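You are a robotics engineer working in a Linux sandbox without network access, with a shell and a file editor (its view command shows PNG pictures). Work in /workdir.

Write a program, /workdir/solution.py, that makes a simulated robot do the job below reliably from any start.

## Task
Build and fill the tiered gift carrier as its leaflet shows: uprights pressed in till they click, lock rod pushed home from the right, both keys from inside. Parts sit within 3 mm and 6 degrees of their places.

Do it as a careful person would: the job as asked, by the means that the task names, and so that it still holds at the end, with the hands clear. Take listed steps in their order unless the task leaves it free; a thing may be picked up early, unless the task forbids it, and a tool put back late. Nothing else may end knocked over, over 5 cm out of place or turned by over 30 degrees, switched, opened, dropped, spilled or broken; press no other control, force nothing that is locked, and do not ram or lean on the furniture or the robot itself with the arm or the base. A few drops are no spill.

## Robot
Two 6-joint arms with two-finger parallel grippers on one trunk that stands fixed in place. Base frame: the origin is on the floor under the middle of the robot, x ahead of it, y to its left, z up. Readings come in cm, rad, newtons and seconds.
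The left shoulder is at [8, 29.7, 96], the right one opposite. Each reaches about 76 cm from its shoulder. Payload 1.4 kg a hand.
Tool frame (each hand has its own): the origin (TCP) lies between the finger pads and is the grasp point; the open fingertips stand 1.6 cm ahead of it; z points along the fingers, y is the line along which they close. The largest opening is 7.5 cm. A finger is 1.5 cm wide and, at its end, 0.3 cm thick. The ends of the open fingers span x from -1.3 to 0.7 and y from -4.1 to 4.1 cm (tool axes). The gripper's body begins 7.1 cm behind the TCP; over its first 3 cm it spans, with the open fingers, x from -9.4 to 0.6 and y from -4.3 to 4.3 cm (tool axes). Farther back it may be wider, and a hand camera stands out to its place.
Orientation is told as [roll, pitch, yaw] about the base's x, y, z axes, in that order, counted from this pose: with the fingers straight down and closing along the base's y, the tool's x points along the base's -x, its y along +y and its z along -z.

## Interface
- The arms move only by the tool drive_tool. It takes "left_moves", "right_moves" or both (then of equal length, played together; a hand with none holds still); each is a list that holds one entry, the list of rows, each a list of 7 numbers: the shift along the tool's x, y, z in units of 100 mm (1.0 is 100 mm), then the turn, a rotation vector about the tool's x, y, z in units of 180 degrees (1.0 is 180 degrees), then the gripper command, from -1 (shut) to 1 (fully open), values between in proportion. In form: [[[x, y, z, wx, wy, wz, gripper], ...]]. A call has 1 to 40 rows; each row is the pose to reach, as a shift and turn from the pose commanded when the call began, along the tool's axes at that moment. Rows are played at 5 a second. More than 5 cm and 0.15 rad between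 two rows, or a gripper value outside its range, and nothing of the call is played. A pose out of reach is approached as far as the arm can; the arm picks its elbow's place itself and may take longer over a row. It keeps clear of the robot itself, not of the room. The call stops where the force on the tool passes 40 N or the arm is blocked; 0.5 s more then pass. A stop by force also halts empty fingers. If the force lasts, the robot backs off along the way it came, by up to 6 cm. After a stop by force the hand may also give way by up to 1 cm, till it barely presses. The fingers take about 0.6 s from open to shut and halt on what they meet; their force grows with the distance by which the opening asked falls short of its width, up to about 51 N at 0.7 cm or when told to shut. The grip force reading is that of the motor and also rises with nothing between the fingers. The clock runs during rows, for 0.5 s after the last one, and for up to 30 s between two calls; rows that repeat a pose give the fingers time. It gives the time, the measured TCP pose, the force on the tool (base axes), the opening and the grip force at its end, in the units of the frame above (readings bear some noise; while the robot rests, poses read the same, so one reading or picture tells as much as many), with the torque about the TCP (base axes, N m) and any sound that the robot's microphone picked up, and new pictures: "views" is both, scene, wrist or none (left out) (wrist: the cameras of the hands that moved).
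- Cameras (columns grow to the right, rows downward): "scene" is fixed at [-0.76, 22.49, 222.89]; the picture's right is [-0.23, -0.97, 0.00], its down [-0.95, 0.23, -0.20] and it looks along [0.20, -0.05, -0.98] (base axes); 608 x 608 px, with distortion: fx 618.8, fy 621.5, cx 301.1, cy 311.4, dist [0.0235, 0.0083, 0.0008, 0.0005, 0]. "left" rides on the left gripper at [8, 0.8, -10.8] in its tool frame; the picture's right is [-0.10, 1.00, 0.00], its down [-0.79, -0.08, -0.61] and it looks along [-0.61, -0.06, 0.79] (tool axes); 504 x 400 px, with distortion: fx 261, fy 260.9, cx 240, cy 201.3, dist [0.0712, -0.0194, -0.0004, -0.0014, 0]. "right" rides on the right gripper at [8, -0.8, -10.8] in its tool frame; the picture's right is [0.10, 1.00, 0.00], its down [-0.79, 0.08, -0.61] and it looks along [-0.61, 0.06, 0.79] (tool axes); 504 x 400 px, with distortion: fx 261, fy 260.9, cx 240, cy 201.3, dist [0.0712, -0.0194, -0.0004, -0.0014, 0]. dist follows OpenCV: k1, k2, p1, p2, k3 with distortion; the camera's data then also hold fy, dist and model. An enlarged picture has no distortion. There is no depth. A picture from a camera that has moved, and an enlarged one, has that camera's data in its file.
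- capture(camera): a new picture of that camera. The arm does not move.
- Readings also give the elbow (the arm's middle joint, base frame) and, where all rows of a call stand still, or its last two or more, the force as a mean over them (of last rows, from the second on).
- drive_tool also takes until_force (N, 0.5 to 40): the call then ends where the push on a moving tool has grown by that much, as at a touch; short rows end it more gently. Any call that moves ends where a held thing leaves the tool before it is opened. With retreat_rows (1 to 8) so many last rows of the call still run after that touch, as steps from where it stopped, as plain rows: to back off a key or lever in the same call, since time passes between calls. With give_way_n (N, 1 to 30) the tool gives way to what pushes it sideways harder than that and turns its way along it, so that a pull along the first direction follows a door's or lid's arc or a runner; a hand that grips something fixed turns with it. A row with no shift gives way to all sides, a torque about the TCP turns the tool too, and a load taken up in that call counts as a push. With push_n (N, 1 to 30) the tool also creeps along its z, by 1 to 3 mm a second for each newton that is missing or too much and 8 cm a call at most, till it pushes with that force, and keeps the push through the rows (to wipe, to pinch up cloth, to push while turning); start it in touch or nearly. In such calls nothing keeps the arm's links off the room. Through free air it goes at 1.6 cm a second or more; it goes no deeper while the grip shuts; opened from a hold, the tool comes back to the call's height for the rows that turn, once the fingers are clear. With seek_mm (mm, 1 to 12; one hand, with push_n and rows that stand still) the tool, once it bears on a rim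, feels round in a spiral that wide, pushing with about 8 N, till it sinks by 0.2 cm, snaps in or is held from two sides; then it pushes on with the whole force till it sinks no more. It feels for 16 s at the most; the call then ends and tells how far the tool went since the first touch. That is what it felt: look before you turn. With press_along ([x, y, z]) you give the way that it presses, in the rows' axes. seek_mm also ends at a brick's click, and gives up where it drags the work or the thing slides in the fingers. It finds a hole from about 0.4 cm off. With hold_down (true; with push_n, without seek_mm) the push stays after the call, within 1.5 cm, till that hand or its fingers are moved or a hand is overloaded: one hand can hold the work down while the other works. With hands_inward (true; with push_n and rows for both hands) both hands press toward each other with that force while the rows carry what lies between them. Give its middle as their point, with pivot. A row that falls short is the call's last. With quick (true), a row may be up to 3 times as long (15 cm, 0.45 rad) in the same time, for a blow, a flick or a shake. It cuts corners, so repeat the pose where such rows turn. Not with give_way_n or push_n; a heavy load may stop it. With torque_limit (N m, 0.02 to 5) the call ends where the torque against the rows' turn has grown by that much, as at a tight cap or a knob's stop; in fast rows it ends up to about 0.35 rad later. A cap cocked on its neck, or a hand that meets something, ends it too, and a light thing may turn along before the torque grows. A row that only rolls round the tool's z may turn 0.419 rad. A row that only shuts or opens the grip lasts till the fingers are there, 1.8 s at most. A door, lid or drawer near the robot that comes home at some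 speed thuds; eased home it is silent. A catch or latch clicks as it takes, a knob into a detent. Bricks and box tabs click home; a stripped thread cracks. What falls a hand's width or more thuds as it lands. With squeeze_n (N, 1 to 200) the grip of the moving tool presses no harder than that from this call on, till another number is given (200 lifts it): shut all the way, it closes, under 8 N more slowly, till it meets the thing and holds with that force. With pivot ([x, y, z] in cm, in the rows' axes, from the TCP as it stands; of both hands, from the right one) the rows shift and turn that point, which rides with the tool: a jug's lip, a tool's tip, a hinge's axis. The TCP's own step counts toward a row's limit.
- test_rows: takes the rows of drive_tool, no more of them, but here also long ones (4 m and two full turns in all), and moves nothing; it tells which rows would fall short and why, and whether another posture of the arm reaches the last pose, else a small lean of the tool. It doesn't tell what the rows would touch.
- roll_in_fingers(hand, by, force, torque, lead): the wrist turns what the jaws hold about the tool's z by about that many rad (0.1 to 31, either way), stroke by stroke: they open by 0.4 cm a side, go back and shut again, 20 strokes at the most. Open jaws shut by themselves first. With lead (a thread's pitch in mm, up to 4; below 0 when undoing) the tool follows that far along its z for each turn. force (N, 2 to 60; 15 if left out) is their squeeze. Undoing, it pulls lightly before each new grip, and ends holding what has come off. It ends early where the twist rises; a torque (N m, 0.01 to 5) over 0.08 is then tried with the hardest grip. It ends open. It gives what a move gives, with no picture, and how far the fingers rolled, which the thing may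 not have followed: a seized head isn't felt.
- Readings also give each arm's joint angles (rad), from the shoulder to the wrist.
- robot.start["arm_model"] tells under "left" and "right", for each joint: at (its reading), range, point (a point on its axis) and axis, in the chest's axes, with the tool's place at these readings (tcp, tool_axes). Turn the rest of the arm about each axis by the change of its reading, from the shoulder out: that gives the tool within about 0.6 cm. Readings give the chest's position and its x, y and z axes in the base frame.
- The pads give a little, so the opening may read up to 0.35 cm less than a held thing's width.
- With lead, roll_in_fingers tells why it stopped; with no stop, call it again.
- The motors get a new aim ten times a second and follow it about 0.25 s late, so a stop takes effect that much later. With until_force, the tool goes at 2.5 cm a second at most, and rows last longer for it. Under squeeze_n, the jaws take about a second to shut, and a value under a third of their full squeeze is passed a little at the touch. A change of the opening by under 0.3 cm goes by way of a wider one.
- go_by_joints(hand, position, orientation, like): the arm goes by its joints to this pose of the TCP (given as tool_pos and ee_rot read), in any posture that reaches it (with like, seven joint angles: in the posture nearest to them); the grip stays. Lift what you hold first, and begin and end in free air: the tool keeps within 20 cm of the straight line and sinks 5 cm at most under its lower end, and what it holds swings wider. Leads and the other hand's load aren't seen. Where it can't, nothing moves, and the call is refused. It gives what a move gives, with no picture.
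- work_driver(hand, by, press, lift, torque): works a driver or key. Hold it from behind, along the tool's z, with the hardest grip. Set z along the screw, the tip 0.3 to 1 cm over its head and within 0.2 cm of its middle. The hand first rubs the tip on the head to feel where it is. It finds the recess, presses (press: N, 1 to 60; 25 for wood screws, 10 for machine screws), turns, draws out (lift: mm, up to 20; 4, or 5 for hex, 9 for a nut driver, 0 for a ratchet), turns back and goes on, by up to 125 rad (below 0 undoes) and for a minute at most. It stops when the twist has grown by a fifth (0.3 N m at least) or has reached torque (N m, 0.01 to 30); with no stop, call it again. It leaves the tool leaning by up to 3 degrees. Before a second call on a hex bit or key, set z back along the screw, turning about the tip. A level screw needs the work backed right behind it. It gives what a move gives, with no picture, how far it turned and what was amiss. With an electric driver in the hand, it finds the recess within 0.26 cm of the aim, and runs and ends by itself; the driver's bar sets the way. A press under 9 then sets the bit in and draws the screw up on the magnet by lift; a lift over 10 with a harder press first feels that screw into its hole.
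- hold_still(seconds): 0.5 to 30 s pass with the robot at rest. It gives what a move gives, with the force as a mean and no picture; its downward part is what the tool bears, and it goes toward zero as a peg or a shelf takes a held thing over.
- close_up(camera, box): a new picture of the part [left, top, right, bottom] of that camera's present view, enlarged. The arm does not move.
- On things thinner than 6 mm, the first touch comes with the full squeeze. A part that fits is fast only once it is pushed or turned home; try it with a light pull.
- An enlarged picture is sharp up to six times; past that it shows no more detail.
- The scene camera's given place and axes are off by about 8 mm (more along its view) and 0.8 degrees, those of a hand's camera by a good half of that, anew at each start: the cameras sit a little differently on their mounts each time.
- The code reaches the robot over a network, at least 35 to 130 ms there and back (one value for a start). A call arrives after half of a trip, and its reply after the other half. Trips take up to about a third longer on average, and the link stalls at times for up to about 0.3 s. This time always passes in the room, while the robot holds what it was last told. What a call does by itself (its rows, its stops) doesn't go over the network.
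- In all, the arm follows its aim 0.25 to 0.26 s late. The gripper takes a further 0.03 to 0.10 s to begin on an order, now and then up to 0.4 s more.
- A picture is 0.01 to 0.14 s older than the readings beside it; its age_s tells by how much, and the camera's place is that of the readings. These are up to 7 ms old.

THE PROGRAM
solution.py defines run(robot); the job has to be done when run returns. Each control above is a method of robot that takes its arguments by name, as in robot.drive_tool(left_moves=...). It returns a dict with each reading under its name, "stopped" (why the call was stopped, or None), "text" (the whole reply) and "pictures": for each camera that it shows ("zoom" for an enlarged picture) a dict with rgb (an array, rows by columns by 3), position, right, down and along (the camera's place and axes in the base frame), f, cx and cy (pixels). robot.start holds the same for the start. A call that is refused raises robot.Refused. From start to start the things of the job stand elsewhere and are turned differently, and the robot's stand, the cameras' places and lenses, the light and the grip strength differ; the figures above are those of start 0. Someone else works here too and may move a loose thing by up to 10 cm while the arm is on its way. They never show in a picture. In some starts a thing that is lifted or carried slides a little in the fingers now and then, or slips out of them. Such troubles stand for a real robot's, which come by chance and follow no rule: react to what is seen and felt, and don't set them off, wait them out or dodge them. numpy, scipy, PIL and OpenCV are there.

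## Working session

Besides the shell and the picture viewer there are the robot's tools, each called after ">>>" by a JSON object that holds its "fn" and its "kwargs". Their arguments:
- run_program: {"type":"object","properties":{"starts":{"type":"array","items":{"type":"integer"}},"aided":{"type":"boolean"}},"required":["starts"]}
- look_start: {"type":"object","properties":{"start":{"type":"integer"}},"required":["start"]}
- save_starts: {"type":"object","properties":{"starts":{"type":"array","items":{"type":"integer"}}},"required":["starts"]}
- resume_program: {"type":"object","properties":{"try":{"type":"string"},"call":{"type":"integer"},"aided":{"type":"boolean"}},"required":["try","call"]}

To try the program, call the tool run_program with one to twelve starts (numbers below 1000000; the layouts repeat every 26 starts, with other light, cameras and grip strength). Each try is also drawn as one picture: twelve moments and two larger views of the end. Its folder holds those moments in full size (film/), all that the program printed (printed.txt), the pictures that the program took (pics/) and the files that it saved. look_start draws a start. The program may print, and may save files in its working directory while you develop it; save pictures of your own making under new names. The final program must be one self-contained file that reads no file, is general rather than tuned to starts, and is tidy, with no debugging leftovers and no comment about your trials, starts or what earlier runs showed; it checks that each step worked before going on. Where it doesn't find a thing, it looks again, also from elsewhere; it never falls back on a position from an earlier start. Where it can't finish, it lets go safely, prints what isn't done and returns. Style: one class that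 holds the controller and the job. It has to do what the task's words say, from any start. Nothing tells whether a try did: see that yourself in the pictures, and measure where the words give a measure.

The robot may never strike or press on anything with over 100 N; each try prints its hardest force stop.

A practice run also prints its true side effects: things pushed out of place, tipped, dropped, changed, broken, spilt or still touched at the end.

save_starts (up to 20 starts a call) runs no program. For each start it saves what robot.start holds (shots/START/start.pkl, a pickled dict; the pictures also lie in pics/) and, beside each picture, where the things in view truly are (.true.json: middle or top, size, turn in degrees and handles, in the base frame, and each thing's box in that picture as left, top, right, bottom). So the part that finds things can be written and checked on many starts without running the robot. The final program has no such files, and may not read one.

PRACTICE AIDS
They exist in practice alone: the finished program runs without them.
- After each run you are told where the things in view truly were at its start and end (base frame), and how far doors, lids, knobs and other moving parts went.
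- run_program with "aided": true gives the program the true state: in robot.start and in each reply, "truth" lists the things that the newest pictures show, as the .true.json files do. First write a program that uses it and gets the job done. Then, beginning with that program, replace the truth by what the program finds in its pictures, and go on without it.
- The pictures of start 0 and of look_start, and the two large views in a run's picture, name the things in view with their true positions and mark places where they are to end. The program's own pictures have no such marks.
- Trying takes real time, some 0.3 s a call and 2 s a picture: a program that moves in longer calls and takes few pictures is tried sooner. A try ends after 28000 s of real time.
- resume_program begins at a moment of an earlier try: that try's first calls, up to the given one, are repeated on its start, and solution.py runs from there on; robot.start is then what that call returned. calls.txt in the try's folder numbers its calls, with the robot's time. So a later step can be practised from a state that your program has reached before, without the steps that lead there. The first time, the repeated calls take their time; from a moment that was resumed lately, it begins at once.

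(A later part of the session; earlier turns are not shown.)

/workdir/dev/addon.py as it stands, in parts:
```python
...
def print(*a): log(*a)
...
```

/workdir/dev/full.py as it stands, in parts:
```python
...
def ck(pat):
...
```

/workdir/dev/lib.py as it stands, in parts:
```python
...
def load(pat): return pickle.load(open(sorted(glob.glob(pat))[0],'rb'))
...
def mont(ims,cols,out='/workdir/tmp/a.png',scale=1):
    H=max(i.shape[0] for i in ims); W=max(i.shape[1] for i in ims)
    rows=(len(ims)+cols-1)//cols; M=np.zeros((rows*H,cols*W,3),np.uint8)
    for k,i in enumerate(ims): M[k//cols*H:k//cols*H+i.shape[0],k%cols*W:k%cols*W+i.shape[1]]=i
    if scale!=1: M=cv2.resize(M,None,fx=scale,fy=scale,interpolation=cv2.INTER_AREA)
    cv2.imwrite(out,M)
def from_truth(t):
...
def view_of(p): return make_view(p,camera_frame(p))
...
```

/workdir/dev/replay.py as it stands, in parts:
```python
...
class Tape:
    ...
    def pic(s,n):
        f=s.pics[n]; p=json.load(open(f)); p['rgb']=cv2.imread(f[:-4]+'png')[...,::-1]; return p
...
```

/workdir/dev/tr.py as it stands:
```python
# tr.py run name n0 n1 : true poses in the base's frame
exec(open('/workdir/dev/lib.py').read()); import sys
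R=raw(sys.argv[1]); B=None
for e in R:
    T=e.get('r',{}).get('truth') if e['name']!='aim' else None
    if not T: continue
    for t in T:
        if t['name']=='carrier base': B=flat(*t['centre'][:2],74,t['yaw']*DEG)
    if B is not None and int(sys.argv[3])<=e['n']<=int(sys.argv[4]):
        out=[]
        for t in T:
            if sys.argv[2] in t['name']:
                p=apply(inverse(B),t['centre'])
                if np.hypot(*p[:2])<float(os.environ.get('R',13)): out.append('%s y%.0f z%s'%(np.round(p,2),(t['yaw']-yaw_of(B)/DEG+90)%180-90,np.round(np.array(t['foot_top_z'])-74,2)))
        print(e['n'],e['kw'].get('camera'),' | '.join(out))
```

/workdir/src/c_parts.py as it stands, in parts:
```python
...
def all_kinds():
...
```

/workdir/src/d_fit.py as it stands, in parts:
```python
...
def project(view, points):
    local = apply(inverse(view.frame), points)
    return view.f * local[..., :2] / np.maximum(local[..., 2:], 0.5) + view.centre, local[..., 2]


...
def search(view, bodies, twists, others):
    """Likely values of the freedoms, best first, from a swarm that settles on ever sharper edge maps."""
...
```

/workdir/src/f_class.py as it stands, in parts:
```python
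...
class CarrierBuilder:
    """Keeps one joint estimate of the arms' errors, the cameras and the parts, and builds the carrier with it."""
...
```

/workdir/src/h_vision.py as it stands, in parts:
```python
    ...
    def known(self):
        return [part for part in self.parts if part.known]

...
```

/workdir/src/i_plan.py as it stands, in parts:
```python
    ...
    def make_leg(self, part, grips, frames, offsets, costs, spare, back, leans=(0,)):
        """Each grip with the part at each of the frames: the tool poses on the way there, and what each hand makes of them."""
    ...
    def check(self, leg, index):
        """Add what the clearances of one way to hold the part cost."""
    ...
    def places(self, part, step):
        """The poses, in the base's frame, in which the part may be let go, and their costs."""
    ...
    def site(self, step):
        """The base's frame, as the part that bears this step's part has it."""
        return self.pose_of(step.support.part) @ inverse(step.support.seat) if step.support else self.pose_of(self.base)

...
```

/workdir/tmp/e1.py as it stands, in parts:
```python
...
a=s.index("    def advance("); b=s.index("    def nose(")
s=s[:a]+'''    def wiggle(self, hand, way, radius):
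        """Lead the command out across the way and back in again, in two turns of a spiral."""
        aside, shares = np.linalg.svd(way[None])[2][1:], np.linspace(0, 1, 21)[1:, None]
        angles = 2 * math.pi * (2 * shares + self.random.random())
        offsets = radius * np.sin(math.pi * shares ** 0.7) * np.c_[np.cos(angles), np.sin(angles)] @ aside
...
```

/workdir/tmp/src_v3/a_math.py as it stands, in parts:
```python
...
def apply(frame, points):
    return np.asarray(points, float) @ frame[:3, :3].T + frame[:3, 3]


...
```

View /workdir/tmp/a.jpg

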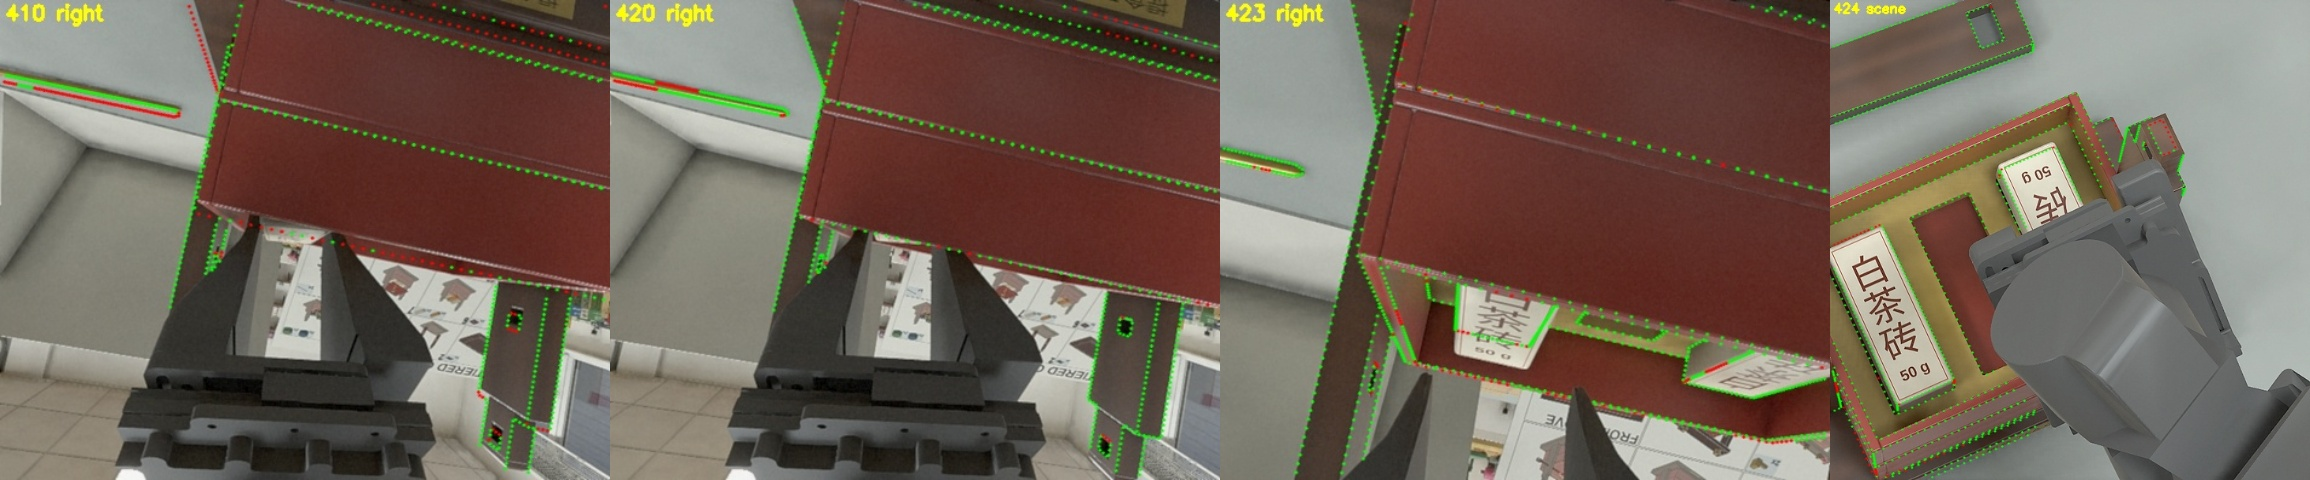

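```bash
cd /workdir && cat dev/lib.py dev/full.py; cat > tmp/ferr.py <<'E'
import glob,re,sys,numpy as np
kind=sys.argv[1]
for d in sorted(glob.glob('/workdir/runs/028*')):
    plan=None; errs=[]; held=None
    for l in open(d+'/log.txt'):
        if ' plan ' in l: plan=l.split('plan')[1].strip()
        if 'ERR '+kind in l: errs.append([float(x) for x in re.search(r'\[(.*?)\]',l).group(1).split()])
        if ' off ' in l and errs: held=l.split('held')[1].strip()
        if '>let_go' in l and errs:
            print(d[-7:],re.sub(r"[',()]|cost|'z'",'',plan),'| held',held,'| y',np.round(np.array(errs)[:,1],2),'z',np.round(np.array(errs)[-2:,2],2)); errs=[]
E
python3 tmp/ferr.py finger | sed -E 's/([^0-9])0\./\1./g'
```

```text
import glob,pickle,time,os
for _f in sorted(glob.glob('/workdir/src/[a-e]_*.py')): exec(compile(open(_f).read(),_f,'exec'))
np.set_printoptions(precision=3,suppress=True,linewidth=170)
def load(pat): return pickle.load(open(sorted(glob.glob(pat))[0],'rb'))
def draw(view,bodies,others=(),col=(0,255,0),im=None,s=1,res=True):
    if im is None:
        im=(255*(view.rgb[...,::-1]/255.)**0.7).astype(np.uint8)
        im=cv2.resize(im,None,fx=s,fy=s,interpolation=cv2.INTER_CUBIC) if s!=1 else im.copy()
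    e=visible_edges(view,bodies,others) if bodies else None
    if e is None or len(e.owner)==0: return im
    st,tr=edge_steps(view,e,1.5)
    for u,a,b in zip(e.pixels,st,tr):
        c=col if (not res or (abs(a)<1.5 and b>0.5)) else (0,0,255)
        cv2.circle(im,tuple(np.round(((u+0.5)*s-0.5)*16).astype(int)),12,c,-1,cv2.LINE_AA,4)
    return im
def mont(ims,cols,out='/workdir/tmp/a.png',scale=1):
    H=max(i.shape[0] for i in ims); W=max(i.shape[1] for i in ims)
    rows=(len(ims)+cols-1)//cols; M=np.zeros((rows*H,cols*W,3),np.uint8)
    for k,i in enumerate(ims): M[k//cols*H:k//cols*H+i.shape[0],k%cols*W:k%cols*W+i.shape[1]]=i
    if scale!=1: M=cv2.resize(M,None,fx=scale,fy=scale,interpolation=cv2.INTER_AREA)
    cv2.imwrite(out,M)
def from_truth(t):
    x,y,z=t['centre']; a=t['yaw']*DEG; n=t['name']; z0=t['foot_top_z'][0]
    k={'carrier base':'base','round-welled tray':'round','slotted tray':'slotted','little tea tin':'tin','wrapped tea finger':'finger','carrier lid':'lid','lock rod':'rod','carrier handle bar':'bar','brass handle key':'key','carrier upright':'upright'}.get(n)
    if k is None: return None
    F=flat(x,y,z0,a)
    if k=='rod': F=flat(x,y,z,a)@pose((0,0,0),turn(-Y*1.35*DEG))@pose((8.75,0,0))
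    if k=='key': F=F@pose((-0.45,0,0))
    if k=='upright': F=flat(x,y,z,a)@pose((0,0,0),turn(Y*math.pi/2))@pose((0,0,-8.15))
    return k,F
def tool_pose(r,h): return pose(r[h+'_tool_pos'],Rotation.from_euler('xyz',r[h+'_ee_rot']).as_matrix()@np.diag([-1.,1,-1]))
def hand_bodies(S,T,op): return [(S['jaw1'],T@pose(Y*op/2)),(S['jaw0'],T@pose(-Y*op/2)),(S['palm'],T)]
def view_of(p): return make_view(p,camera_frame(p))
def raw(run):
    out=[]; f=open(sorted(glob.glob('/workdir/runs/%s/raw.pkl'%run) or glob.glob('/workdir/runs/%s*/raw.pkl'%run))[0],'rb')
    try:
        while True: out.append(pickle.load(f))
    except EOFError: return out
def scatter(x,y,c=None,size=230,title=''):
    im=np.full((size,size,3),255,np.uint8); mx,my=np.abs(x).max()*1.05+1e-9,np.abs(y).max()*1.05+1e-9
    cv2.line(im,(size//2,0),(size//2,size),(200,200,200)); cv2.line(im,(0,size//2),(size,size//2),(200,200,200)); cv2.rectangle(im,(0,0),(size-1,size-1),(0,0,0))
    for k,(a,b) in enumerate(zip(x,y)): cv2.circle(im,(int(size/2*(1+a/mx)),int(size/2*(1-b/my))),2,(0,0,255) if c is not None and c[k] else (160,0,0),-1)
    cv2.putText(im,'%s x%.3g y%.3g'%(title,mx,my),(3,12),0,0.4,(0,0,0)); return im
exec(open('/workdir/dev/lib.py').read())
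exec(compile(''.join(open(f).read() for f in sorted(glob.glob('/workdir/src/[f-z]_*.py'))),'class','exec'))
import json
def ck(pat):
    class U(pickle.Unpickler):
        def find_class(s,m,n): return globals().get(n) or super().find_class(m,n)
    d=U(open(sorted(glob.glob(pat))[-1],'rb')).load(); c=CarrierBuilder.__new__(CarrierBuilder); c.__dict__=d['d']; c.robot=Record(start=d['start'])
    c.kinds,old,c.steps=all_kinds(),c.steps,leaflet()
    for a,b in zip(c.steps,old):
        if hasattr(b,'part'): a.part,a.seat,a.done=b.part,b.seat,b.done
    for p in c.parts: p.kind=c.kinds[p.name]; p.shape=p.kind.shape
    f=CarrierBuilder(c.robot); c.links,c.palm,c.jaws=f.links,f.palm,f.jaws
    return c
def shot(c,run,n):
    "the view of call n of a run, with the readings of then"
    R=raw(run); e=[e for e in R if e['n']==n and e['name']=='close_up'][0]; c.note([x['r'] for x in R if x['n']<n and x['name']=='drive_tool'][-1])
    k=[x['n'] for x in R if x['name']=='close_up'].index(n); d=glob.glob('/workdir/runs/%s*'%run)[0]
    f=sorted(glob.glob(d+'/pics/*zoom.json'),key=lambda f:int(os.path.basename(f).split('_')[0]))[-len([x for x in R if x['name']=='close_up']):][k]
    p=json.load(open(f)); p['rgb']=cv2.imread(f[:-4]+'png')[...,::-1]; cam=c.scene if e['kw']['camera']=='scene' else [h.camera for h in c.hands if h.name==e['kw']['camera']][0]
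    v=make_view(p,c.pose_of(cam)); v.camera=cam; return v
def wire(view,bodies,im=None,col=(0,255,255)):
    if im is None: im=(255*(view.rgb[...,::-1]/255.)**0.7).astype(np.uint8).copy()
    for shape,F in bodies:
        for piece in shape.pieces:
            u,dp=project(view,apply(F,piece))
            if dp.min()>2: cv2.polylines(im,[cv2.convexHull(u.round().astype(np.int32))],True,col,1,cv2.LINE_AA)
    return im
_start2 right  3.06  w 2.97 z [.57 -.16 -.81] | held [1.28 -.02 2.71][-106.22 -106.13 35.34] | y [-.26 -.21 -.24] z [.05 .01]
_start2 left  1.58  w 2.97 z [-.17 -.72 -.67] | held [.41 .06 3.79][-97.69 -98.59 46.43] | y [.12 .3  .22] z [-.06 -.05]
_start2 left  .58  w 2.97 z [.06 -.40 -.91] | held [.79 .00 2.88][-114.30 -113.85 24.36] | y [-.02 -.02  .04] z [-.02  .01]
start27 right  1.48  w 2.97 z [.30 -.68 -.67] | held [.35 -.00 3.88][-97.34 -97.30 45.74] | y [-.15 -.13 -.06] z [-.04 -.05]
start27 right  1.54  w 2.97 z [-.11 -.74 -.67] | held [.42 .05 3.37][-98.53 -97.45 46.06] | y [-.2  -.18 -.2 ] z [-.45 -.18]
start27 right  .49  w 2.97 z [.27 .16 -.95] | held [.53 .01 2.66][-118.15 -118.69 17.40] | y [ .21 -.01  .03  .01] z [-.05 -.05]
start29 right  1.62  w 2.97 z [.64 -.37 -.67] | held [.35 -.01 3.50][-98.88 -98.62 43.43] | y [-.2  -.   -.15] z [.08 .14]
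start29 right  2.12  w 2.97 z [.66 -.34 -.67] | held [.12 .01 3.84][-99.10 -98.67 43.98] | y [-.12 -.12 -.15 -.18 -.3 ] z [ .08 -.08]
start29 right  .69  w 2.97 z [.18 -.64 -.74] | held [1.27 .06 2.75][-101.58 -100.55 42.11] | y [-.05 -.    .06] z [-.15  .  ]
start33 right  1.59  w 2.97 z [.03 -.74 -.67] | held [.43 .03 3.89][-97.16 -96.66 46.42] | y [.05 .11 .19] z [-.19 -.07]
start33 right  1.82  w 2.97 z [.16 .72 -.67] | held [.36 .01 3.69][-97.42 -98.24 45.77] | y [.02 .04 .01] z [-.05 -.05]
start33 right  .62  w 2.97 z [.57 .47 -.67] | held [1.64 .01 2.49][-97.43 -97.99 45.43] | y [-.02 -.02 -.14] z [-.02 -.1 ]
start36 right  1.61  w 2.97 z [.19 -.72 -.67] | held [.37 -.03 4.04][-96.44 -97.18 46.03] | y [-.03 -.12 -.12] z [-.18 -.14]
start36 right  4.43  w 2.97 z [.73 .13 -.67] | held [-.28 -.13 4.32][-102.24 -102.80 36.90] | y [.26 .12 .03] z [.15 .18]
start36 right  1.57  w 2.97 z [.08 -.74 -.67] | held [.35 -.04 3.82][-96.74 -97.39 45.62] | y [-.32 -.41 -.4 ] z [-.06 -.09]
start36 right  .41  w 2.97 z [.07 .30 -.95] | held [.40 .00 2.81][-117.49 -117.70 18.89] | y [-.05 -.04  .01] z [.05 .03]
start38 right  1.80  w 2.97 z [.54 .52 -.67] | held [.47 -.04 3.85][-95.81 -96.92 46.71] | y [-.08 -.09 -.11] z [-.17 -.15]
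start38 right  1.77  w 2.97 z [.73 .11 -.67] | held [.52 .03 3.88][-96.30 -95.57 47.76] | y [.12 .06 .04] z [-.21 -.23]
start38 right  .72  w 2.97 z [.37 -.56 -.74] | held [1.19 -.02 2.83][-104.40 -103.23 37.38] | y [.16 .4  .22 .28 .27] z [-.11 -.02]
_start5 right  1.74  w 2.97 z [.71 .20 -.67] | held [.31 -.08 3.66][-97.20 -97.31 44.75] | y [-.01  .15  .23] z [-.1  -.13]
_start5 right  2.08  w 2.97 z [.20 -.72 -.67] | held [.30 -.07 3.98][-97.35 -97.32 44.10] | y [-.25 -.29 -.31 -.33 -.33] z [-.07 -.12]
_start5 right  .45  w 2.97 z [.21 .23 -.95] | held [.58 -.01 2.90][-117.74 -117.39 18.79] | y [.06 .05 .06] z [-.02 -.13]
_start9 right  1.61  w 2.97 z [.71 .23 -.67] | held [.47 -.05 3.41][-98.47 -100.32 43.23] | y [ .01 -.1  -.  ] z [.09 .08]
_start9 right  1.57  w 2.97 z [-.01 -.74 -.67] | held [.23 .05 3.97][-97.93 -97.02 46.47] | y [-.27 -.28 -.37] z [-.07  .14]
_start9 right  .39  w 2.97 z [.30 .09 -.95] | held [.71 .01 2.77][-117.60 -117.58 18.74] | y [.13 .12 .11 .08] z [-.01 -.03]
```

```bash
cd /workdir && cat dev/replay.py; cat dev/errs.py; ls tmp/*.py | tr '\n' ' '; grep -l "replay" tmp/*.py | head -3
```

```text
# offline replay: Tape(run) is a robot that returns the recorded replies
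exec(open('/workdir/dev/full.py').read())
class Tape:
    class Refused(Exception): pass
    def __init__(s,run):
        s.d=sorted(glob.glob('/workdir/runs/%s'%run) or glob.glob('/workdir/runs/%s*'%run))[0]; s.R=[e for e in raw(run) if e['name']!='aim']
        class U(pickle.Unpickler):
            def find_class(q,m,n): return globals().get(n) or super().find_class(m,n)
        s.start=U(open(sorted(glob.glob(s.d+'/ck_*'))[0],'rb')).load()['start']; s.n=0
        fs=sorted(glob.glob(s.d+'/pics/*zoom.json'),key=lambda f:int(os.path.basename(f).split('_')[0])); cl=[e for e in s.R if e['name']=='close_up']
        s.pics={e['n']:f for e,f in zip(cl,fs[-len(cl):])}; s.by={e['n']:e for e in s.R}
    def pic(s,n):
        f=s.pics[n]; p=json.load(open(f)); p['rgb']=cv2.imread(f[:-4]+'png')[...,::-1]; return p
    def view(s,c,n):
        "notes the moves up to call n and gives its view"
        for k in range(s.n+1,n):
            if s.by[k]['name']!='close_up': c.note(s.by[k]['r'])
        s.n=n; name=s.by[n]['kw']['camera']; cam=c.scene if name=='scene' else [h.camera for h in c.hands if h.name==name][0]
        v=make_view(s.pic(n),c.pose_of(cam)); v.camera=cam; v.n=n; return v
    def shots(s): return [(n,s.by[n]['kw']['camera']) for n in s.pics]
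    def truth(s,upto):
        out=[]
        for n in range(1,upto+1):
            for t in s.by[n]['r'].get('truth') or []:
                out=[o for o in out if o['name']!=t['name'] or np.linalg.norm(np.subtract(o['centre'],t['centre']))>1.5]+[t]
        return out
def errors(c,T):
    out=[]
    for p in c.known():
        m=apply(c.pose_of(p),p.shape.middle); L=[apply(F,p.shape.middle) for k,F in filter(None,map(from_truth,T)) if k==p.name]
        if L: out.append('%s%s'%(p.name[:3],np.round(min((m-l for l in L),key=np.linalg.norm),1)))
    return ' '.join(out)
def scores(c): return ' '.join('%s%.2f'%(p.name[:3],p.match) for p in c.known() if p.amount>6)
import sys,glob,re,numpy as np,collections
D=collections.defaultdict(list)
for d in sorted(glob.glob('/workdir/runs/%s*'%sys.argv[1])):
    for l in open(d+'/log.txt'):
        if ' ERR ' in l:
            v=[np.array(x.split(),float) for x in re.findall(r'\[([^]]*)\]',l)]; D[l.split()[4]].append((v[0],v[1],d[-7:],l.split()[0]))
for k,L in D.items():
    e=np.array([x[0] for x in L]); s=np.array([x[1] for x in L]); w=sorted(L,key=lambda x:-np.abs(x[0][:2]).max())[:3]
    print('%-8s n%3d'%(k,len(L)),'mean',e.mean(0).round(2),'sd',e.std(0).round(2),'claimed',np.sqrt((s**2).mean(0)).round(2),'worst',*['%s@%s %s'%(x[2].split('t')[-1],x[3],x[0]) for x in w])
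tmp/e1.py tmp/e2.py tmp/ferr.py tmp/k.py tmp/lay.py tmp/plans.py tmp/r.py tmp/t1.py tmp/t10.py tmp/t11.py tmp/t12.py tmp/t13.py tmp/t14.py tmp/t15.py tmp/t16.py tmp/t17.py tmp/t18.py tmp/t19.py tmp/t2.py tmp/t20.py tmp/t3.py tmp/t30.py tmp/t31.py tmp/t32.py tmp/t33.py tmp/t34.py tmp/t35.py tmp/t36.py tmp/t4.py tmp/t40.py tmp/t41.py tmp/t42.py tmp/t43.py tmp/t44.py tmp/t5.py tmp/t6.py tmp/t7.py tmp/t8.py tmp/t9.py tmp/t32.py
tmp/t33.py
tmp/t34.py
```

```bash
cd /workdir && grep -n "ERR finger" runs/028_start36/log.txt runs/028_start9/log.txt runs/028_start5/log.txt| cut -c1-120 | awk '{print $1,$2,$7,$8,$9}' | tr '\n' ';'; grep -h ">insert finger" runs/028_start36/log.txt runs/028_start9/log.txt runs/028_start5/log.txt | cut -c1-70
```

```text
runs/028_start36/log.txt:620: 362 [0.06 -0.03 -0.14];runs/028_start36/log.txt:629: 365 [0.01 -0.12 -0.18];runs/028_start36/log.txt:643: 374 [-0.02 -0.12 -0.14];runs/028_start36/log.txt:704: 407 [-0.04 0.26 0.02];runs/028_start36/log.txt:710: 411 [-0.00 0.12 0.15];runs/028_start36/log.txt:727: 423 [0.09 0.03 0.18];runs/028_start36/log.txt:764: 445 [0.10 -0.32 -0.06];runs/028_start36/log.txt:771: 448 [0.17 -0.41 -0.06];runs/028_start36/log.txt:785: 457 [0.16 -0.40 -0.09];runs/028_start36/log.txt:820: 478 [0.01 -0.05 0.04];runs/028_start36/log.txt:828: 482 [0.03 -0.04 0.05];runs/028_start36/log.txt:838: 487 [-0.01 0.01 0.03];runs/028_start9/log.txt:582: 342 [0.10 0.01 0.18];runs/028_start9/log.txt:592: 346 [0.07 -0.10 0.09];runs/028_start9/log.txt:606: 355 [0.10 -0.00 0.08];runs/028_start9/log.txt:649: 381 [0.00 -0.27 -0.11];runs/028_start9/log.txt:656: 384 [-0.03 -0.28 -0.07];runs/028_start9/log.txt:675: 398 [-0.11 -0.37 0.14];runs/028_start9/log.txt:711: 420 [0.03 0.13 -0.00];runs/028_start9/log.txt:718: 423 [0.01 0.12 -0.08];runs/028_start9/log.txt:743: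 442 [-0.01 0.11 -0.01];runs/028_start9/log.txt:762: 456 [-0.08 0.08 -0.03];runs/028_start5/log.txt:612: 366 [-0.03 -0.01 -0.06];runs/028_start5/log.txt:622: 370 [0.06 0.15 -0.10];runs/028_start5/log.txt:631: 374 [-0.02 0.23 -0.13];runs/028_start5/log.txt:729: 433 [0.16 -0.25 -0.13];runs/028_start5/log.txt:736: 436 [0.05 -0.29 -0.11];runs/028_start5/log.txt:751: 446 [0.07 -0.31 -0.08];runs/028_start5/log.txt:759: 451 [0.10 -0.33 -0.07];runs/028_start5/log.txt:776: 463 [0.03 -0.33 -0.12];runs/028_start5/log.txt:814: 486 [-0.06 0.06 0.08];runs/028_start5/log.txt:822: 490 [-0.06 0.05 -0.02];runs/028_start5/log.txt:838: 501 [-0.07 0.06 -0.13]; 357  559.7  654     >insert finger left tea finger
 403  634.4  740     >insert finger left tea finger
 440  683.8  793     >insert finger right tea finger
 473  732.0  849     >insert finger middle tea finger
 335  528.9  630     >insert finger left tea finger
 375  586.4  704     >insert finger right tea finger
 415  653.2  784     >insert finger middle tea finger
 360  550.4  651     >insert finger left tea finger
 394  597.5  704     >insert finger right tea finger
 428  642.3  753     >insert finger right tea finger
 480  717.8  840     >insert finger middle tea finger
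```

```bash
cd /workdir && python3 - <<'E'
import cv2,numpy as np,glob,os
def pick(run,lo,hi): return [f for f in sorted(glob.glob('/workdir/runs/%s/v*.jpg'%run)) if lo<=int(f[-8:-4])<=hi]
rows=[]
for run,lo,hi in (('028_start36',440,448),('028_start9',375,384)):
    fs=pick(run,lo,hi)[:6]; print([f[-8:] for f in fs])
    h=400; ims=[cv2.imread(f) for f in fs]; ims=[cv2.resize(i,(int(i.shape[1]*h/i.shape[0]),h)) for i in ims[:4]]
    rows.append(np.hstack(ims))
W=max(r.shape[1] for r in rows)
cv2.imwrite('/workdir/tmp/a.jpg',np.vstack([np.pad(r,((0,0),(0,W-r.shape[1]),(0,0))) for r in rows]))
E
```

```text
['0440.jpg', '0443.jpg', '0444.jpg', '0445.jpg', '0447.jpg', '0448.jpg']
['0375.jpg', '0379.jpg', '0380.jpg', '0381.jpg', '0383.jpg', '0384.jpg']
```

View /workdir/tmp/a.jpg

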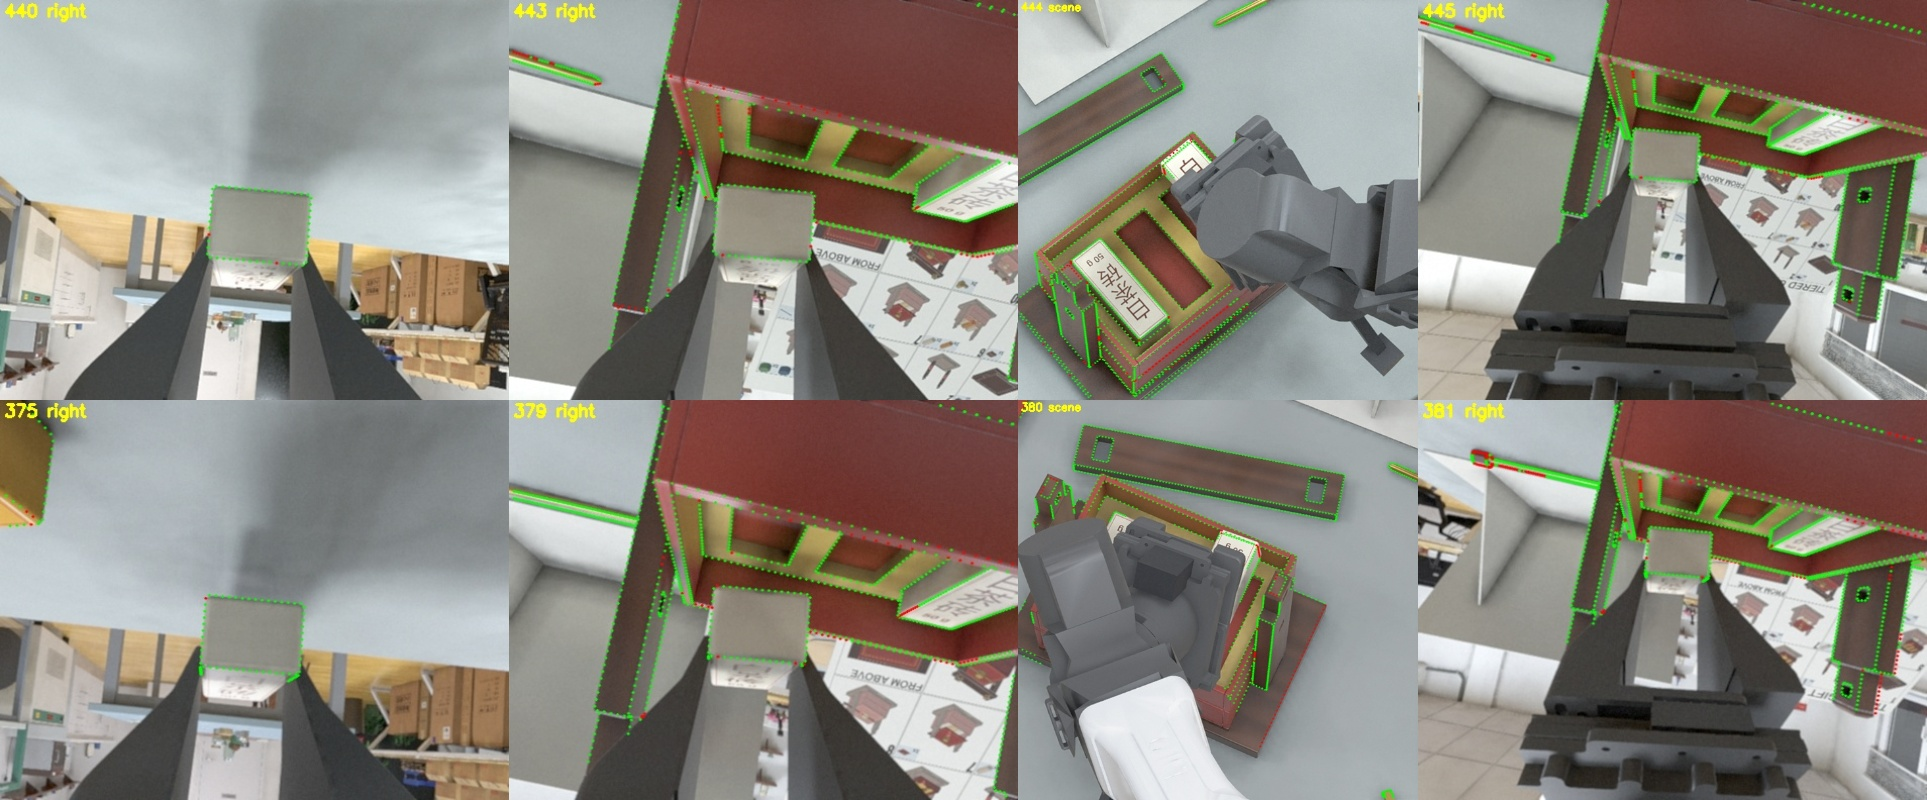

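```bash
cd /workdir && cat > tmp/fp.py <<'E'
exec(open('/workdir/dev/full.py').read()); import sys
for run in sys.argv[1:]:
    c=ck('/workdir/runs/%s/ck_*s8.pkl'%run); f=CarrierBuilder(c.robot); c.trunk=f.trunk
    for st in c.steps[8:10]:
        part=[p for p in c.known() if p.name=='finger' and p.colours==['white']][0]; kind=part.kind; base=c.site(st)
        frames,costs=zip(*c.places(part,st)); path=[o+(st.place[:3,3]-frames[0][:3,3])*(1,1,0) for o in st.path]
        leg=c.make_leg(part,kind.grips,[base@F for F in frames],[base[:3,:3]@o for o in path],np.array(costs),0.3,0.0)
        for idx in zip(*np.nonzero(np.isfinite(leg.cost))): c.check(leg,idx)
        best={}
        for idx in zip(*np.nonzero(np.isfinite(leg.cost))):
            g=kind.grips[idx[1]]; tilt=round(math.degrees(math.asin(g.tool[2,0]*-1)))
            k=tilt; v=leg.cost[idx]+g.cost
            if v<best.get(k,(99,))[0]: best[k]=(v,'lr'[idx[0]],idx[2]//2)
        print(run[4:],st.name[:5],' '.join('%d:%.1f%s%d'%(k,*best[k]) for k in sorted(best) if best[k][0]<9))
E
python3 tmp/fp.py 028_start27 028_start36 028_start9 028_start5 028_start2 028_start38
```

```text
start27 left  -6:3.2r2 0:2.8r2 6:2.4r2 12:2.4r2 18:2.4r2 24:2.2r1 30:2.0r1 36:2.0r1 42:1.5r1 48:1.4r1 54:1.7r1
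start27 right 0:3.1r2 6:2.6r2 12:2.5r2 18:2.5r2 24:2.7r2 30:2.6r2 36:2.6r2 42:1.8r1 48:1.3r1 54:2.5r2
start36 left  -6:3.0r2 0:2.8r2 6:2.4r2 12:2.4r2 18:2.4r2 24:2.4r2 30:2.4r2 36:2.4r2 42:1.6r1 48:1.5r1 54:2.6r2
start36 right 0:3.2l2 6:2.7r2 12:2.5r2 18:2.5r2 24:2.3r1 30:2.1r1 36:2.0r1 42:1.6r1 48:1.4r1 54:1.8r1
start9 left  -6:3.0r2 0:2.8r2 6:2.5r2 12:2.4r2 18:2.4r2 24:2.4r2 30:2.4r2 36:2.4r2 42:1.6r1 48:1.5r1 54:2.6r2
start9 right 0:3.4r2 6:2.7r2 12:2.5r2 18:2.6r2 24:2.7r2 30:2.6r1 36:2.2r1 42:1.6r1 48:1.4r1 54:2.1r1
start5 left  0:3.2l2 6:2.6l2 12:2.4l2 18:2.4l2 24:2.4l2 30:2.4l2 36:2.4l2 42:1.6l1 48:1.4l1 54:2.6l2
start5 right -12:3.0l2 -6:2.5l2 0:2.7l2 6:2.6l2 12:2.5l2 18:2.5l2 24:2.4l1 30:2.1l1 36:2.1r1 42:1.6r1 48:1.5r1 54:1.9r1
start2 left  -24:3.9r2 -18:3.6r2 -12:2.9l0 -6:2.7l2 0:2.7l2 6:2.4l2 12:2.4l2 18:2.3l2 24:2.3l2 30:2.3l2 36:2.1l1 42:1.6l1 48:1.5l1 54:2.2l1
start2 right -18:3.0l2 -12:2.5l2 -6:2.4l2 0:2.7l2 6:2.5l2 12:2.4l2 18:2.5l2 24:2.7l2 30:2.5l1 36:2.1l1 42:1.5l1 48:1.4l1 54:1.9l1
start38 left  0:3.1l2 6:2.5l2 12:2.4l2 18:2.4l2 24:2.4l2 30:2.4l2 36:2.4l2 42:1.5l1 48:1.4l1 54:2.6l2
start38 right -12:3.2l2 -6:2.5l2 0:2.7l2 6:2.5l2 12:2.5l2 18:2.5l2 24:2.7l2 30:2.4l1 36:2.1l1 42:1.6l1 48:1.4l1 54:2.0l1
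```

```bash
cd /workdir && python3 dev/tr.py 028_start2 key 955 1024 | awk -F'|' '{print $1,"|",$2}' | awk 'NR%3==0' | sed -E 's/ z\[[^]]*\]//g' | cut -c1-90; ./l2 028_start2 966 1024 | sed -E 's/(base|upr|rou|lid|rod|bar|slo|tin|fin)[0-9.]+\/[0-9]+\([0-9.]+\) ?//g' | grep -v " mv " | cut -c1-110
```

```text
957 None [-8.6  0.1 18.6] y-1  |  [ 6.41 -0.31 18.7 ] y0
960 None [-8.58  0.01 18.6 ] y-1  |  [ 6.49 -0.2  18.7 ] y0
963 None [-8.5   0.12 18.6 ] y-1  |  [ 7.08 -0.12 18.6 ] y0
966 None [-8.5   0.12 18.6 ] y-1  |  [ 7.08 -0.12 18.6 ] y0
969 None [-8.5   0.12 18.6 ] y-1  |  [ 7.48 -0.06 18.6 ] y2
972 None [-8.5   0.12 18.6 ] y-1  |  [ 7.48 -0.06 18.6 ] y2
975 None [-8.5   0.12 18.6 ] y-1  |  [ 7.48 -0.06 18.6 ] y2
978 None [-8.5   0.12 18.6 ] y-1  |  [ 7.89 -0.1  18.6 ] y5
981 None [-8.5   0.12 18.6 ] y-1  |  [ 8.49 -0.02 18.6 ] y5
984 right [-8.5   0.12 18.6 ] y-1  |  [ 8.49 -0.02 18.6 ] y5
987 None [-8.5   0.12 18.6 ] y-1  |  [ 8.49 -0.02 18.6 ] y5
990 None [-8.5   0.12 18.6 ] y-1  |  [ 8.49 -0.02 18.6 ] y5
993 None [-8.5   0.12 18.6 ] y-1  |  [ 8.49 -0.02 18.6 ] y4
996 None [-8.5   0.12 18.6 ] y-1  |  [ 8.49 -0.02 18.6 ] y5
999 None [-8.5   0.12 18.6 ] y-1  |  [ 8.49 -0.02 18.6 ] y5
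1002 None [-8.5   0.12 18.6 ] y-1  |  [ 8.49 -0.02 18.6 ] y5
1005 None [-8.5   0.12 18.6 ] y-1  |  [ 8.49 -0.02 18.7 ] y4
1008 None [-8.5   0.12 18.6 ] y-1  |  [ 8.49 -0.02 18.6 ] y5
1011 None [-8.5   0.12 18.6 ] y-1  |  [ 8.49 -0.02 18.6 ] y5
1014 None [-8.5   0.12 18.6 ] y-1  |  [ 8.49 -0.02 18.6 ] y5
1017 None [-8.5   0.12 18.6 ] y-1  |  [ 8.49 -0.02 18.6 ] y5
1020 right [-8.5   0.12 18.6 ] y-1  |  [ 8.49 -0.02 18.6 ] y5
1023 right [-8.5   0.12 18.6 ] y-1  |  [ 8.49 -0.02 18.6 ] y5
966 >withdraw right
967 >push_home right key
967 >travel right [35.92 11.07 96.09] 
970 see right f438 0.2s key.70/79(1.3)
970 see right f438 0.2s key.77/82(1.8)
971 see scene f3228 0.2s 
971 misfit [-1.17 -.02 -.03]1.9
984 see right f445 0.2s key.86/100(0.9)
985 see scene f3198 0.5s key.74/7(0.4)
985 misfit [-.04 .04 .00]5.1
997 see right f462 0.3s key.82/66(1.0)
998 see scene f3228 0.6s 
998 misfit [-.04 .04 -.02]5.5
1009 see right f446 0.2s key.67/84(0.8)
1009 see right f446 0.2s key.84/73(1.6)
1009 RETHOUGHT key
1010 see scene f3198 0.6s 
1010 misfit [-.10 .02 .01]3.7
1020 see right f439 0.3s key.77/84(1.6)
1020 see right f439 0.2s key.90/87(1.8)
1020 RETHOUGHT key
1021 see scene f3198 0.8s key.13/3(0.8)
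1021 misfit [-.05 .08 -.02]5.5
1021 >withdraw right
1022 >confirm right key
1023 see right f493 0.6s key.87/95(0.5)
1024 see scene f3228 0.2s 
1024 misfit [-.05 .05 -.01]5.3
1024 SETBACK it does not sit in its place
1024 SETBACK it does not sit in its place
1024 >recover
```

```bash
cd /workdir && grep -h -A22 ">take rod" runs/028_start9/log.txt runs/028_start27/log.txt runs/028_start29/log.txt runs/028_start36/log.txt | grep " see " | awk '{print $1,$5,$6}' | uniq | tr '\n' ';'; ./l2 028_start9 560 600 | sed -E 's/(base|upr|rou|lid|bar|slo|tin|fin|key)[0-9.]+\/[0-9]+\([0-9.]+\) ?//g' | grep -v " mv " | cut -c1-110 | head -60
```

```text
519 right f266;520 right f357;522 right f266;530 right f266;641 right f266;642 right f501;644 right f416;650 right f372;652 right f376;654 scene f4130;546 right f266;547 right f266;549 right f266;554 right f266;557 right f266;546 right f266;547 right f443;549 right f355;555 right f280;559 right f283;552 right f266;553 right f266;555 right f266;563 right f266;564 <advance True
564 >watch right 
565 see scene f4130 0.7s rod.60/88(0.2) 
565 see scene f4130 0.5s rod.64/90(2.3) 
566 see right f266 0.3s rod.63/51(0.8) 
566 see right f266 0.2s rod.91/49(13.3) 
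566 RETHOUGHT rod
566 ERR rod [.26 -.38 -1.43] sd [.15 .11 .59] world [-1.69 -.97 -1.30]
566 >line_up right lock rod [11.68 -.00 11.90] 
570 >watch right 
571 see scene f4127 1.4s rod.65/89(4.0) 
571 see scene f4127 1.0s rod.77/88(2.5) 
571 RETHOUGHT arm
572 see right f266 0.8s rod.71/72(0.9) 
572 see right f266 0.4s rod.74/72(1.5) 
572 ERR rod [.16 .07 -.37] sd [.04 .03 .07] world [-1.22 -.89 -.24]
576 >watch right 
577 see scene f4130 0.4s rod.57/88(0.0) 
577 see scene f4130 0.5s rod.56/89(0.1) 
577 see scene f4130 0.8s rod.66/88(0.8) 
578 see right f266 0.6s rod.64/63(0.6) 
578 see right f266 0.4s rod.83/65(6.9) 
578 RETHOUGHT rod
578 see right f266 0.2s rod.85/62(5.9) 
578 RETHOUGHT arm
578 ERR rod [.33 -.14 -1.02] sd [.12 .11 .53] world [-1.44 -1.04 -.89]
582 >watch right 
583 see scene f4130 0.9s rod.68/87(0.4) 
583 see scene f4130 0.7s rod.81/86(2.4) 
583 RETHOUGHT arm
584 see right f266 0.7s rod.60/75(6.5) 
584 see right f266 0.4s rod.78/74(5.3) 
584 RETHOUGHT rod
584 ERR rod [.25 -.03 -.27] sd [.08 .09 .41] world [-1.35 -.96 -.14]
588 >watch right 
589 see scene f4094 0.8s rod.59/90(3.0) 
589 see scene f4094 0.6s rod.74/85(3.4) 
589 RETHOUGHT arm
590 see right f266 0.2s rod.71/73(2.4) 
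590 see right f266 0.2s rod.74/73(2.0) 
590 ERR rod [.14 .03 -.16] sd [.03 .02 .06] world [-1.27 -.86 -.04]
590 off [.28 .08 .11][-.01 -.89 -.49] 
590 >advance right [41.83 -15.92 87.13] 
594 <advance True
594 >watch right 
595 see scene f4109 0.8s rod.63/77(0.1) 
595 see scene f4109 1.5s rod.63/77(0.1) 
596 see right f266 0.6s rod.51/50(0.1) 
596 see right f266 0.4s rod.97/35(11.0) 
596 RETHOUGHT rod
596 ERR rod [.30 -.28 -1.19] sd [.19 .23 .95] world [-1.58 -1.02 -1.06]
596 >line_up right lock rod [10.38 -.00 11.90] 
600 >watch right 
```

```bash
cd /workdir && cat > tmp/v.py <<'E'
# v.py out.jpg height run:n[r] ... : montage of overlays (r = raw picture)
exec(open('/workdir/dev/replay.py').read()); import sys
h=int(sys.argv[1]); ims=[]; tapes={}
for a in sys.argv[2:]:
    run,n=a.split(':')
    if n.endswith('r'):
        t=tapes.setdefault(run,None) or Tape(run); tapes[run]=t; im=(255*(t.pic(int(n[:-1]))['rgb'][...,::-1]/255.)**0.7).astype(np.uint8)
    else: im=cv2.imread('/workdir/runs/%s/v%04d.jpg'%(run,int(n)))
    ims.append(cv2.resize(im,(int(im.shape[1]*h/im.shape[0]),h),interpolation=cv2.INTER_CUBIC))
rows=[np.hstack(ims[k:k+3]) for k in range(0,len(ims),3)]; W=max(r.shape[1] for r in rows)
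cv2.imwrite('/workdir/tmp/a.jpg',np.vstack([np.pad(r,((0,0),(0,W-r.shape[1]),(0,0))) for r in rows]))
E
python3 tmp/v.py 420 028_start9:566 028_start9:565 028_start9:644r 028_start29:549r 028_start29:549 028_start9:565r
```

```text
(no output)
```

View /workdir/tmp/a.jpg

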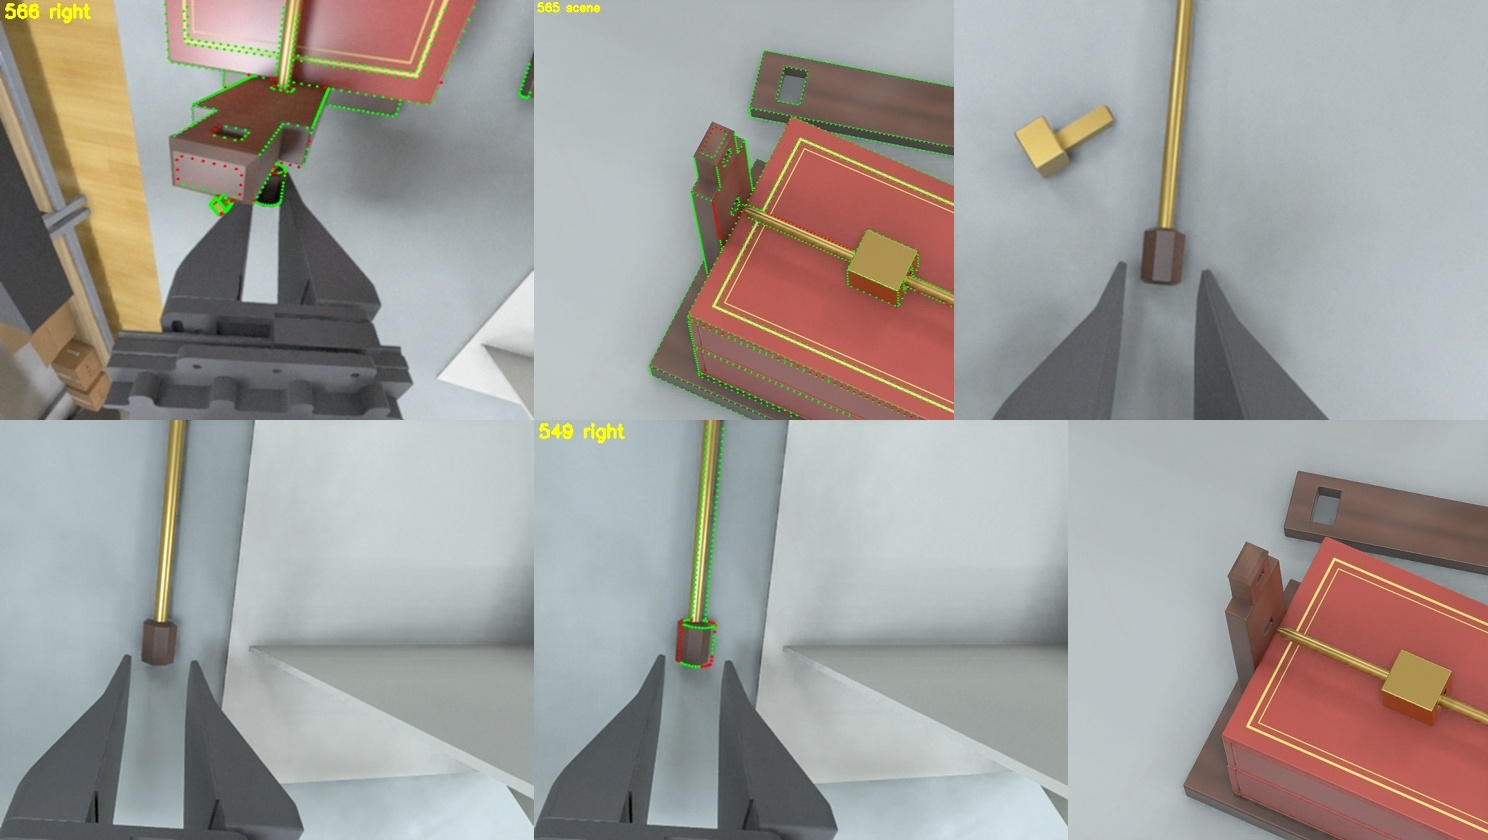

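```bash
cd /workdir && cat > tmp/st.py <<'E'
exec(open('/workdir/dev/lib.py').read()); import json
K=all_kinds()
for s in range(13):
    T=json.load(open(glob.glob('/workdir/shots/%d/pics/*scene*.true.json'%s)[0])); T=T['things'] if isinstance(T,dict) else T
    P=[];O=[]
    for t in T:
        r=from_truth(t)
        if r:
            P.append(apply(r[1],K[r[0]].shape.hull))
            if r[0]=='base': b=t
        else: O.append(t)
    P=np.vstack(P); y=b['centre'][1]+8
    print(s,'base',b['centre'][:2],round(b['yaw']),'far L %.1f R %.1f'%(P[P[:,1]>y,0].max(),P[P[:,1]<y,0].max()),'y %.0f..%.0f'%(P[:,1].min(),P[:,1].max()),' | '.join('%s %s %s y%.0f'%(t['name'][:14],np.round(t.get('centre',t.get('top')),0),np.round(t['size'],0),t['yaw']) for t in O if 'table' not in t['name']))
E
python3 tmp/st.py 2>&1 | cut -c1-230
```

```text
0 base [39.2, 11.8] -101 far L 61.4 R 58.3 y -37..56 
1 base [45.4, -11.0] -87 far L 67.4 R 61.5 y -64..41 
2 base [38.6, 13.7] -96 far L 59.0 R 56.3 y -36..63 
3 base [46.3, 6.8] -94 far L 64.7 R 63.3 y -43..59 
4 base [39.0, -1.0] -96 far L 59.0 R 57.7 y -56..39 
5 base [40.0, 3.9] -79 far L 61.3 R 58.5 y -47..53 
6 base [48.2, -5.3] -86 far L 70.3 R 67.1 y -60..43 
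7 base [46.5, -1.1] -92 far L 66.0 R 63.4 y -50..44 
8 base [44.7, 4.9] -92 far L 64.0 R 62.9 y -47..56 
9 base [43.1, -3.6] -91 far L 64.0 R 63.4 y -52..43 
10 base [40.5, -2.6] -85 far L 59.3 R 58.4 y -51..48 
11 base [39.1, -4.9] -86 far L 59.5 R 58.9 y -55..48 
12 base [43.3, 8.7] -84 far L 64.7 R 63.8 y -45..59 
```

```bash
cd /workdir && cat > tmp/st2.py <<'E'
exec(open('/workdir/dev/lib.py').read()); import json
K=all_kinds(); ims=[]
for s in (10,3,1,5):
    S=pickle.load(open('/workdir/shots/%d/start.pkl'%s,'rb')); v=view_of(S['pictures']['scene'])
    T=json.load(open(glob.glob('/workdir/shots/%d/pics/*scene*.true.json'%s)[0])); T=T['things'] if isinstance(T,dict) else T
    P=np.vstack([apply(r[1],K[r[0]].shape.hull) for r in map(from_truth,T) if r]); b=[t for t in T if t['name']=='carrier base'][0]; y=b['centre'][1]+8
    im=cv2.resize(v.rgb[...,::-1],None,fx=2,fy=2,interpolation=cv2.INTER_CUBIC); L,R=P[P[:,1]>y,0].max()+4,P[P[:,1]<y,0].max()+4
    u=project(v,np.array([(L,70,74),(L,y,74),(R,y,74),(R,-70,74)]))[0]*2
    cv2.polylines(im,[u.astype(np.int32)],False,(0,0,255),1); ims.append(im[200:800,200:1216])
mont(ims,2,'/workdir/tmp/a.jpg',0.9)
E
python3 tmp/st2.py
```

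```text
(no output)
```

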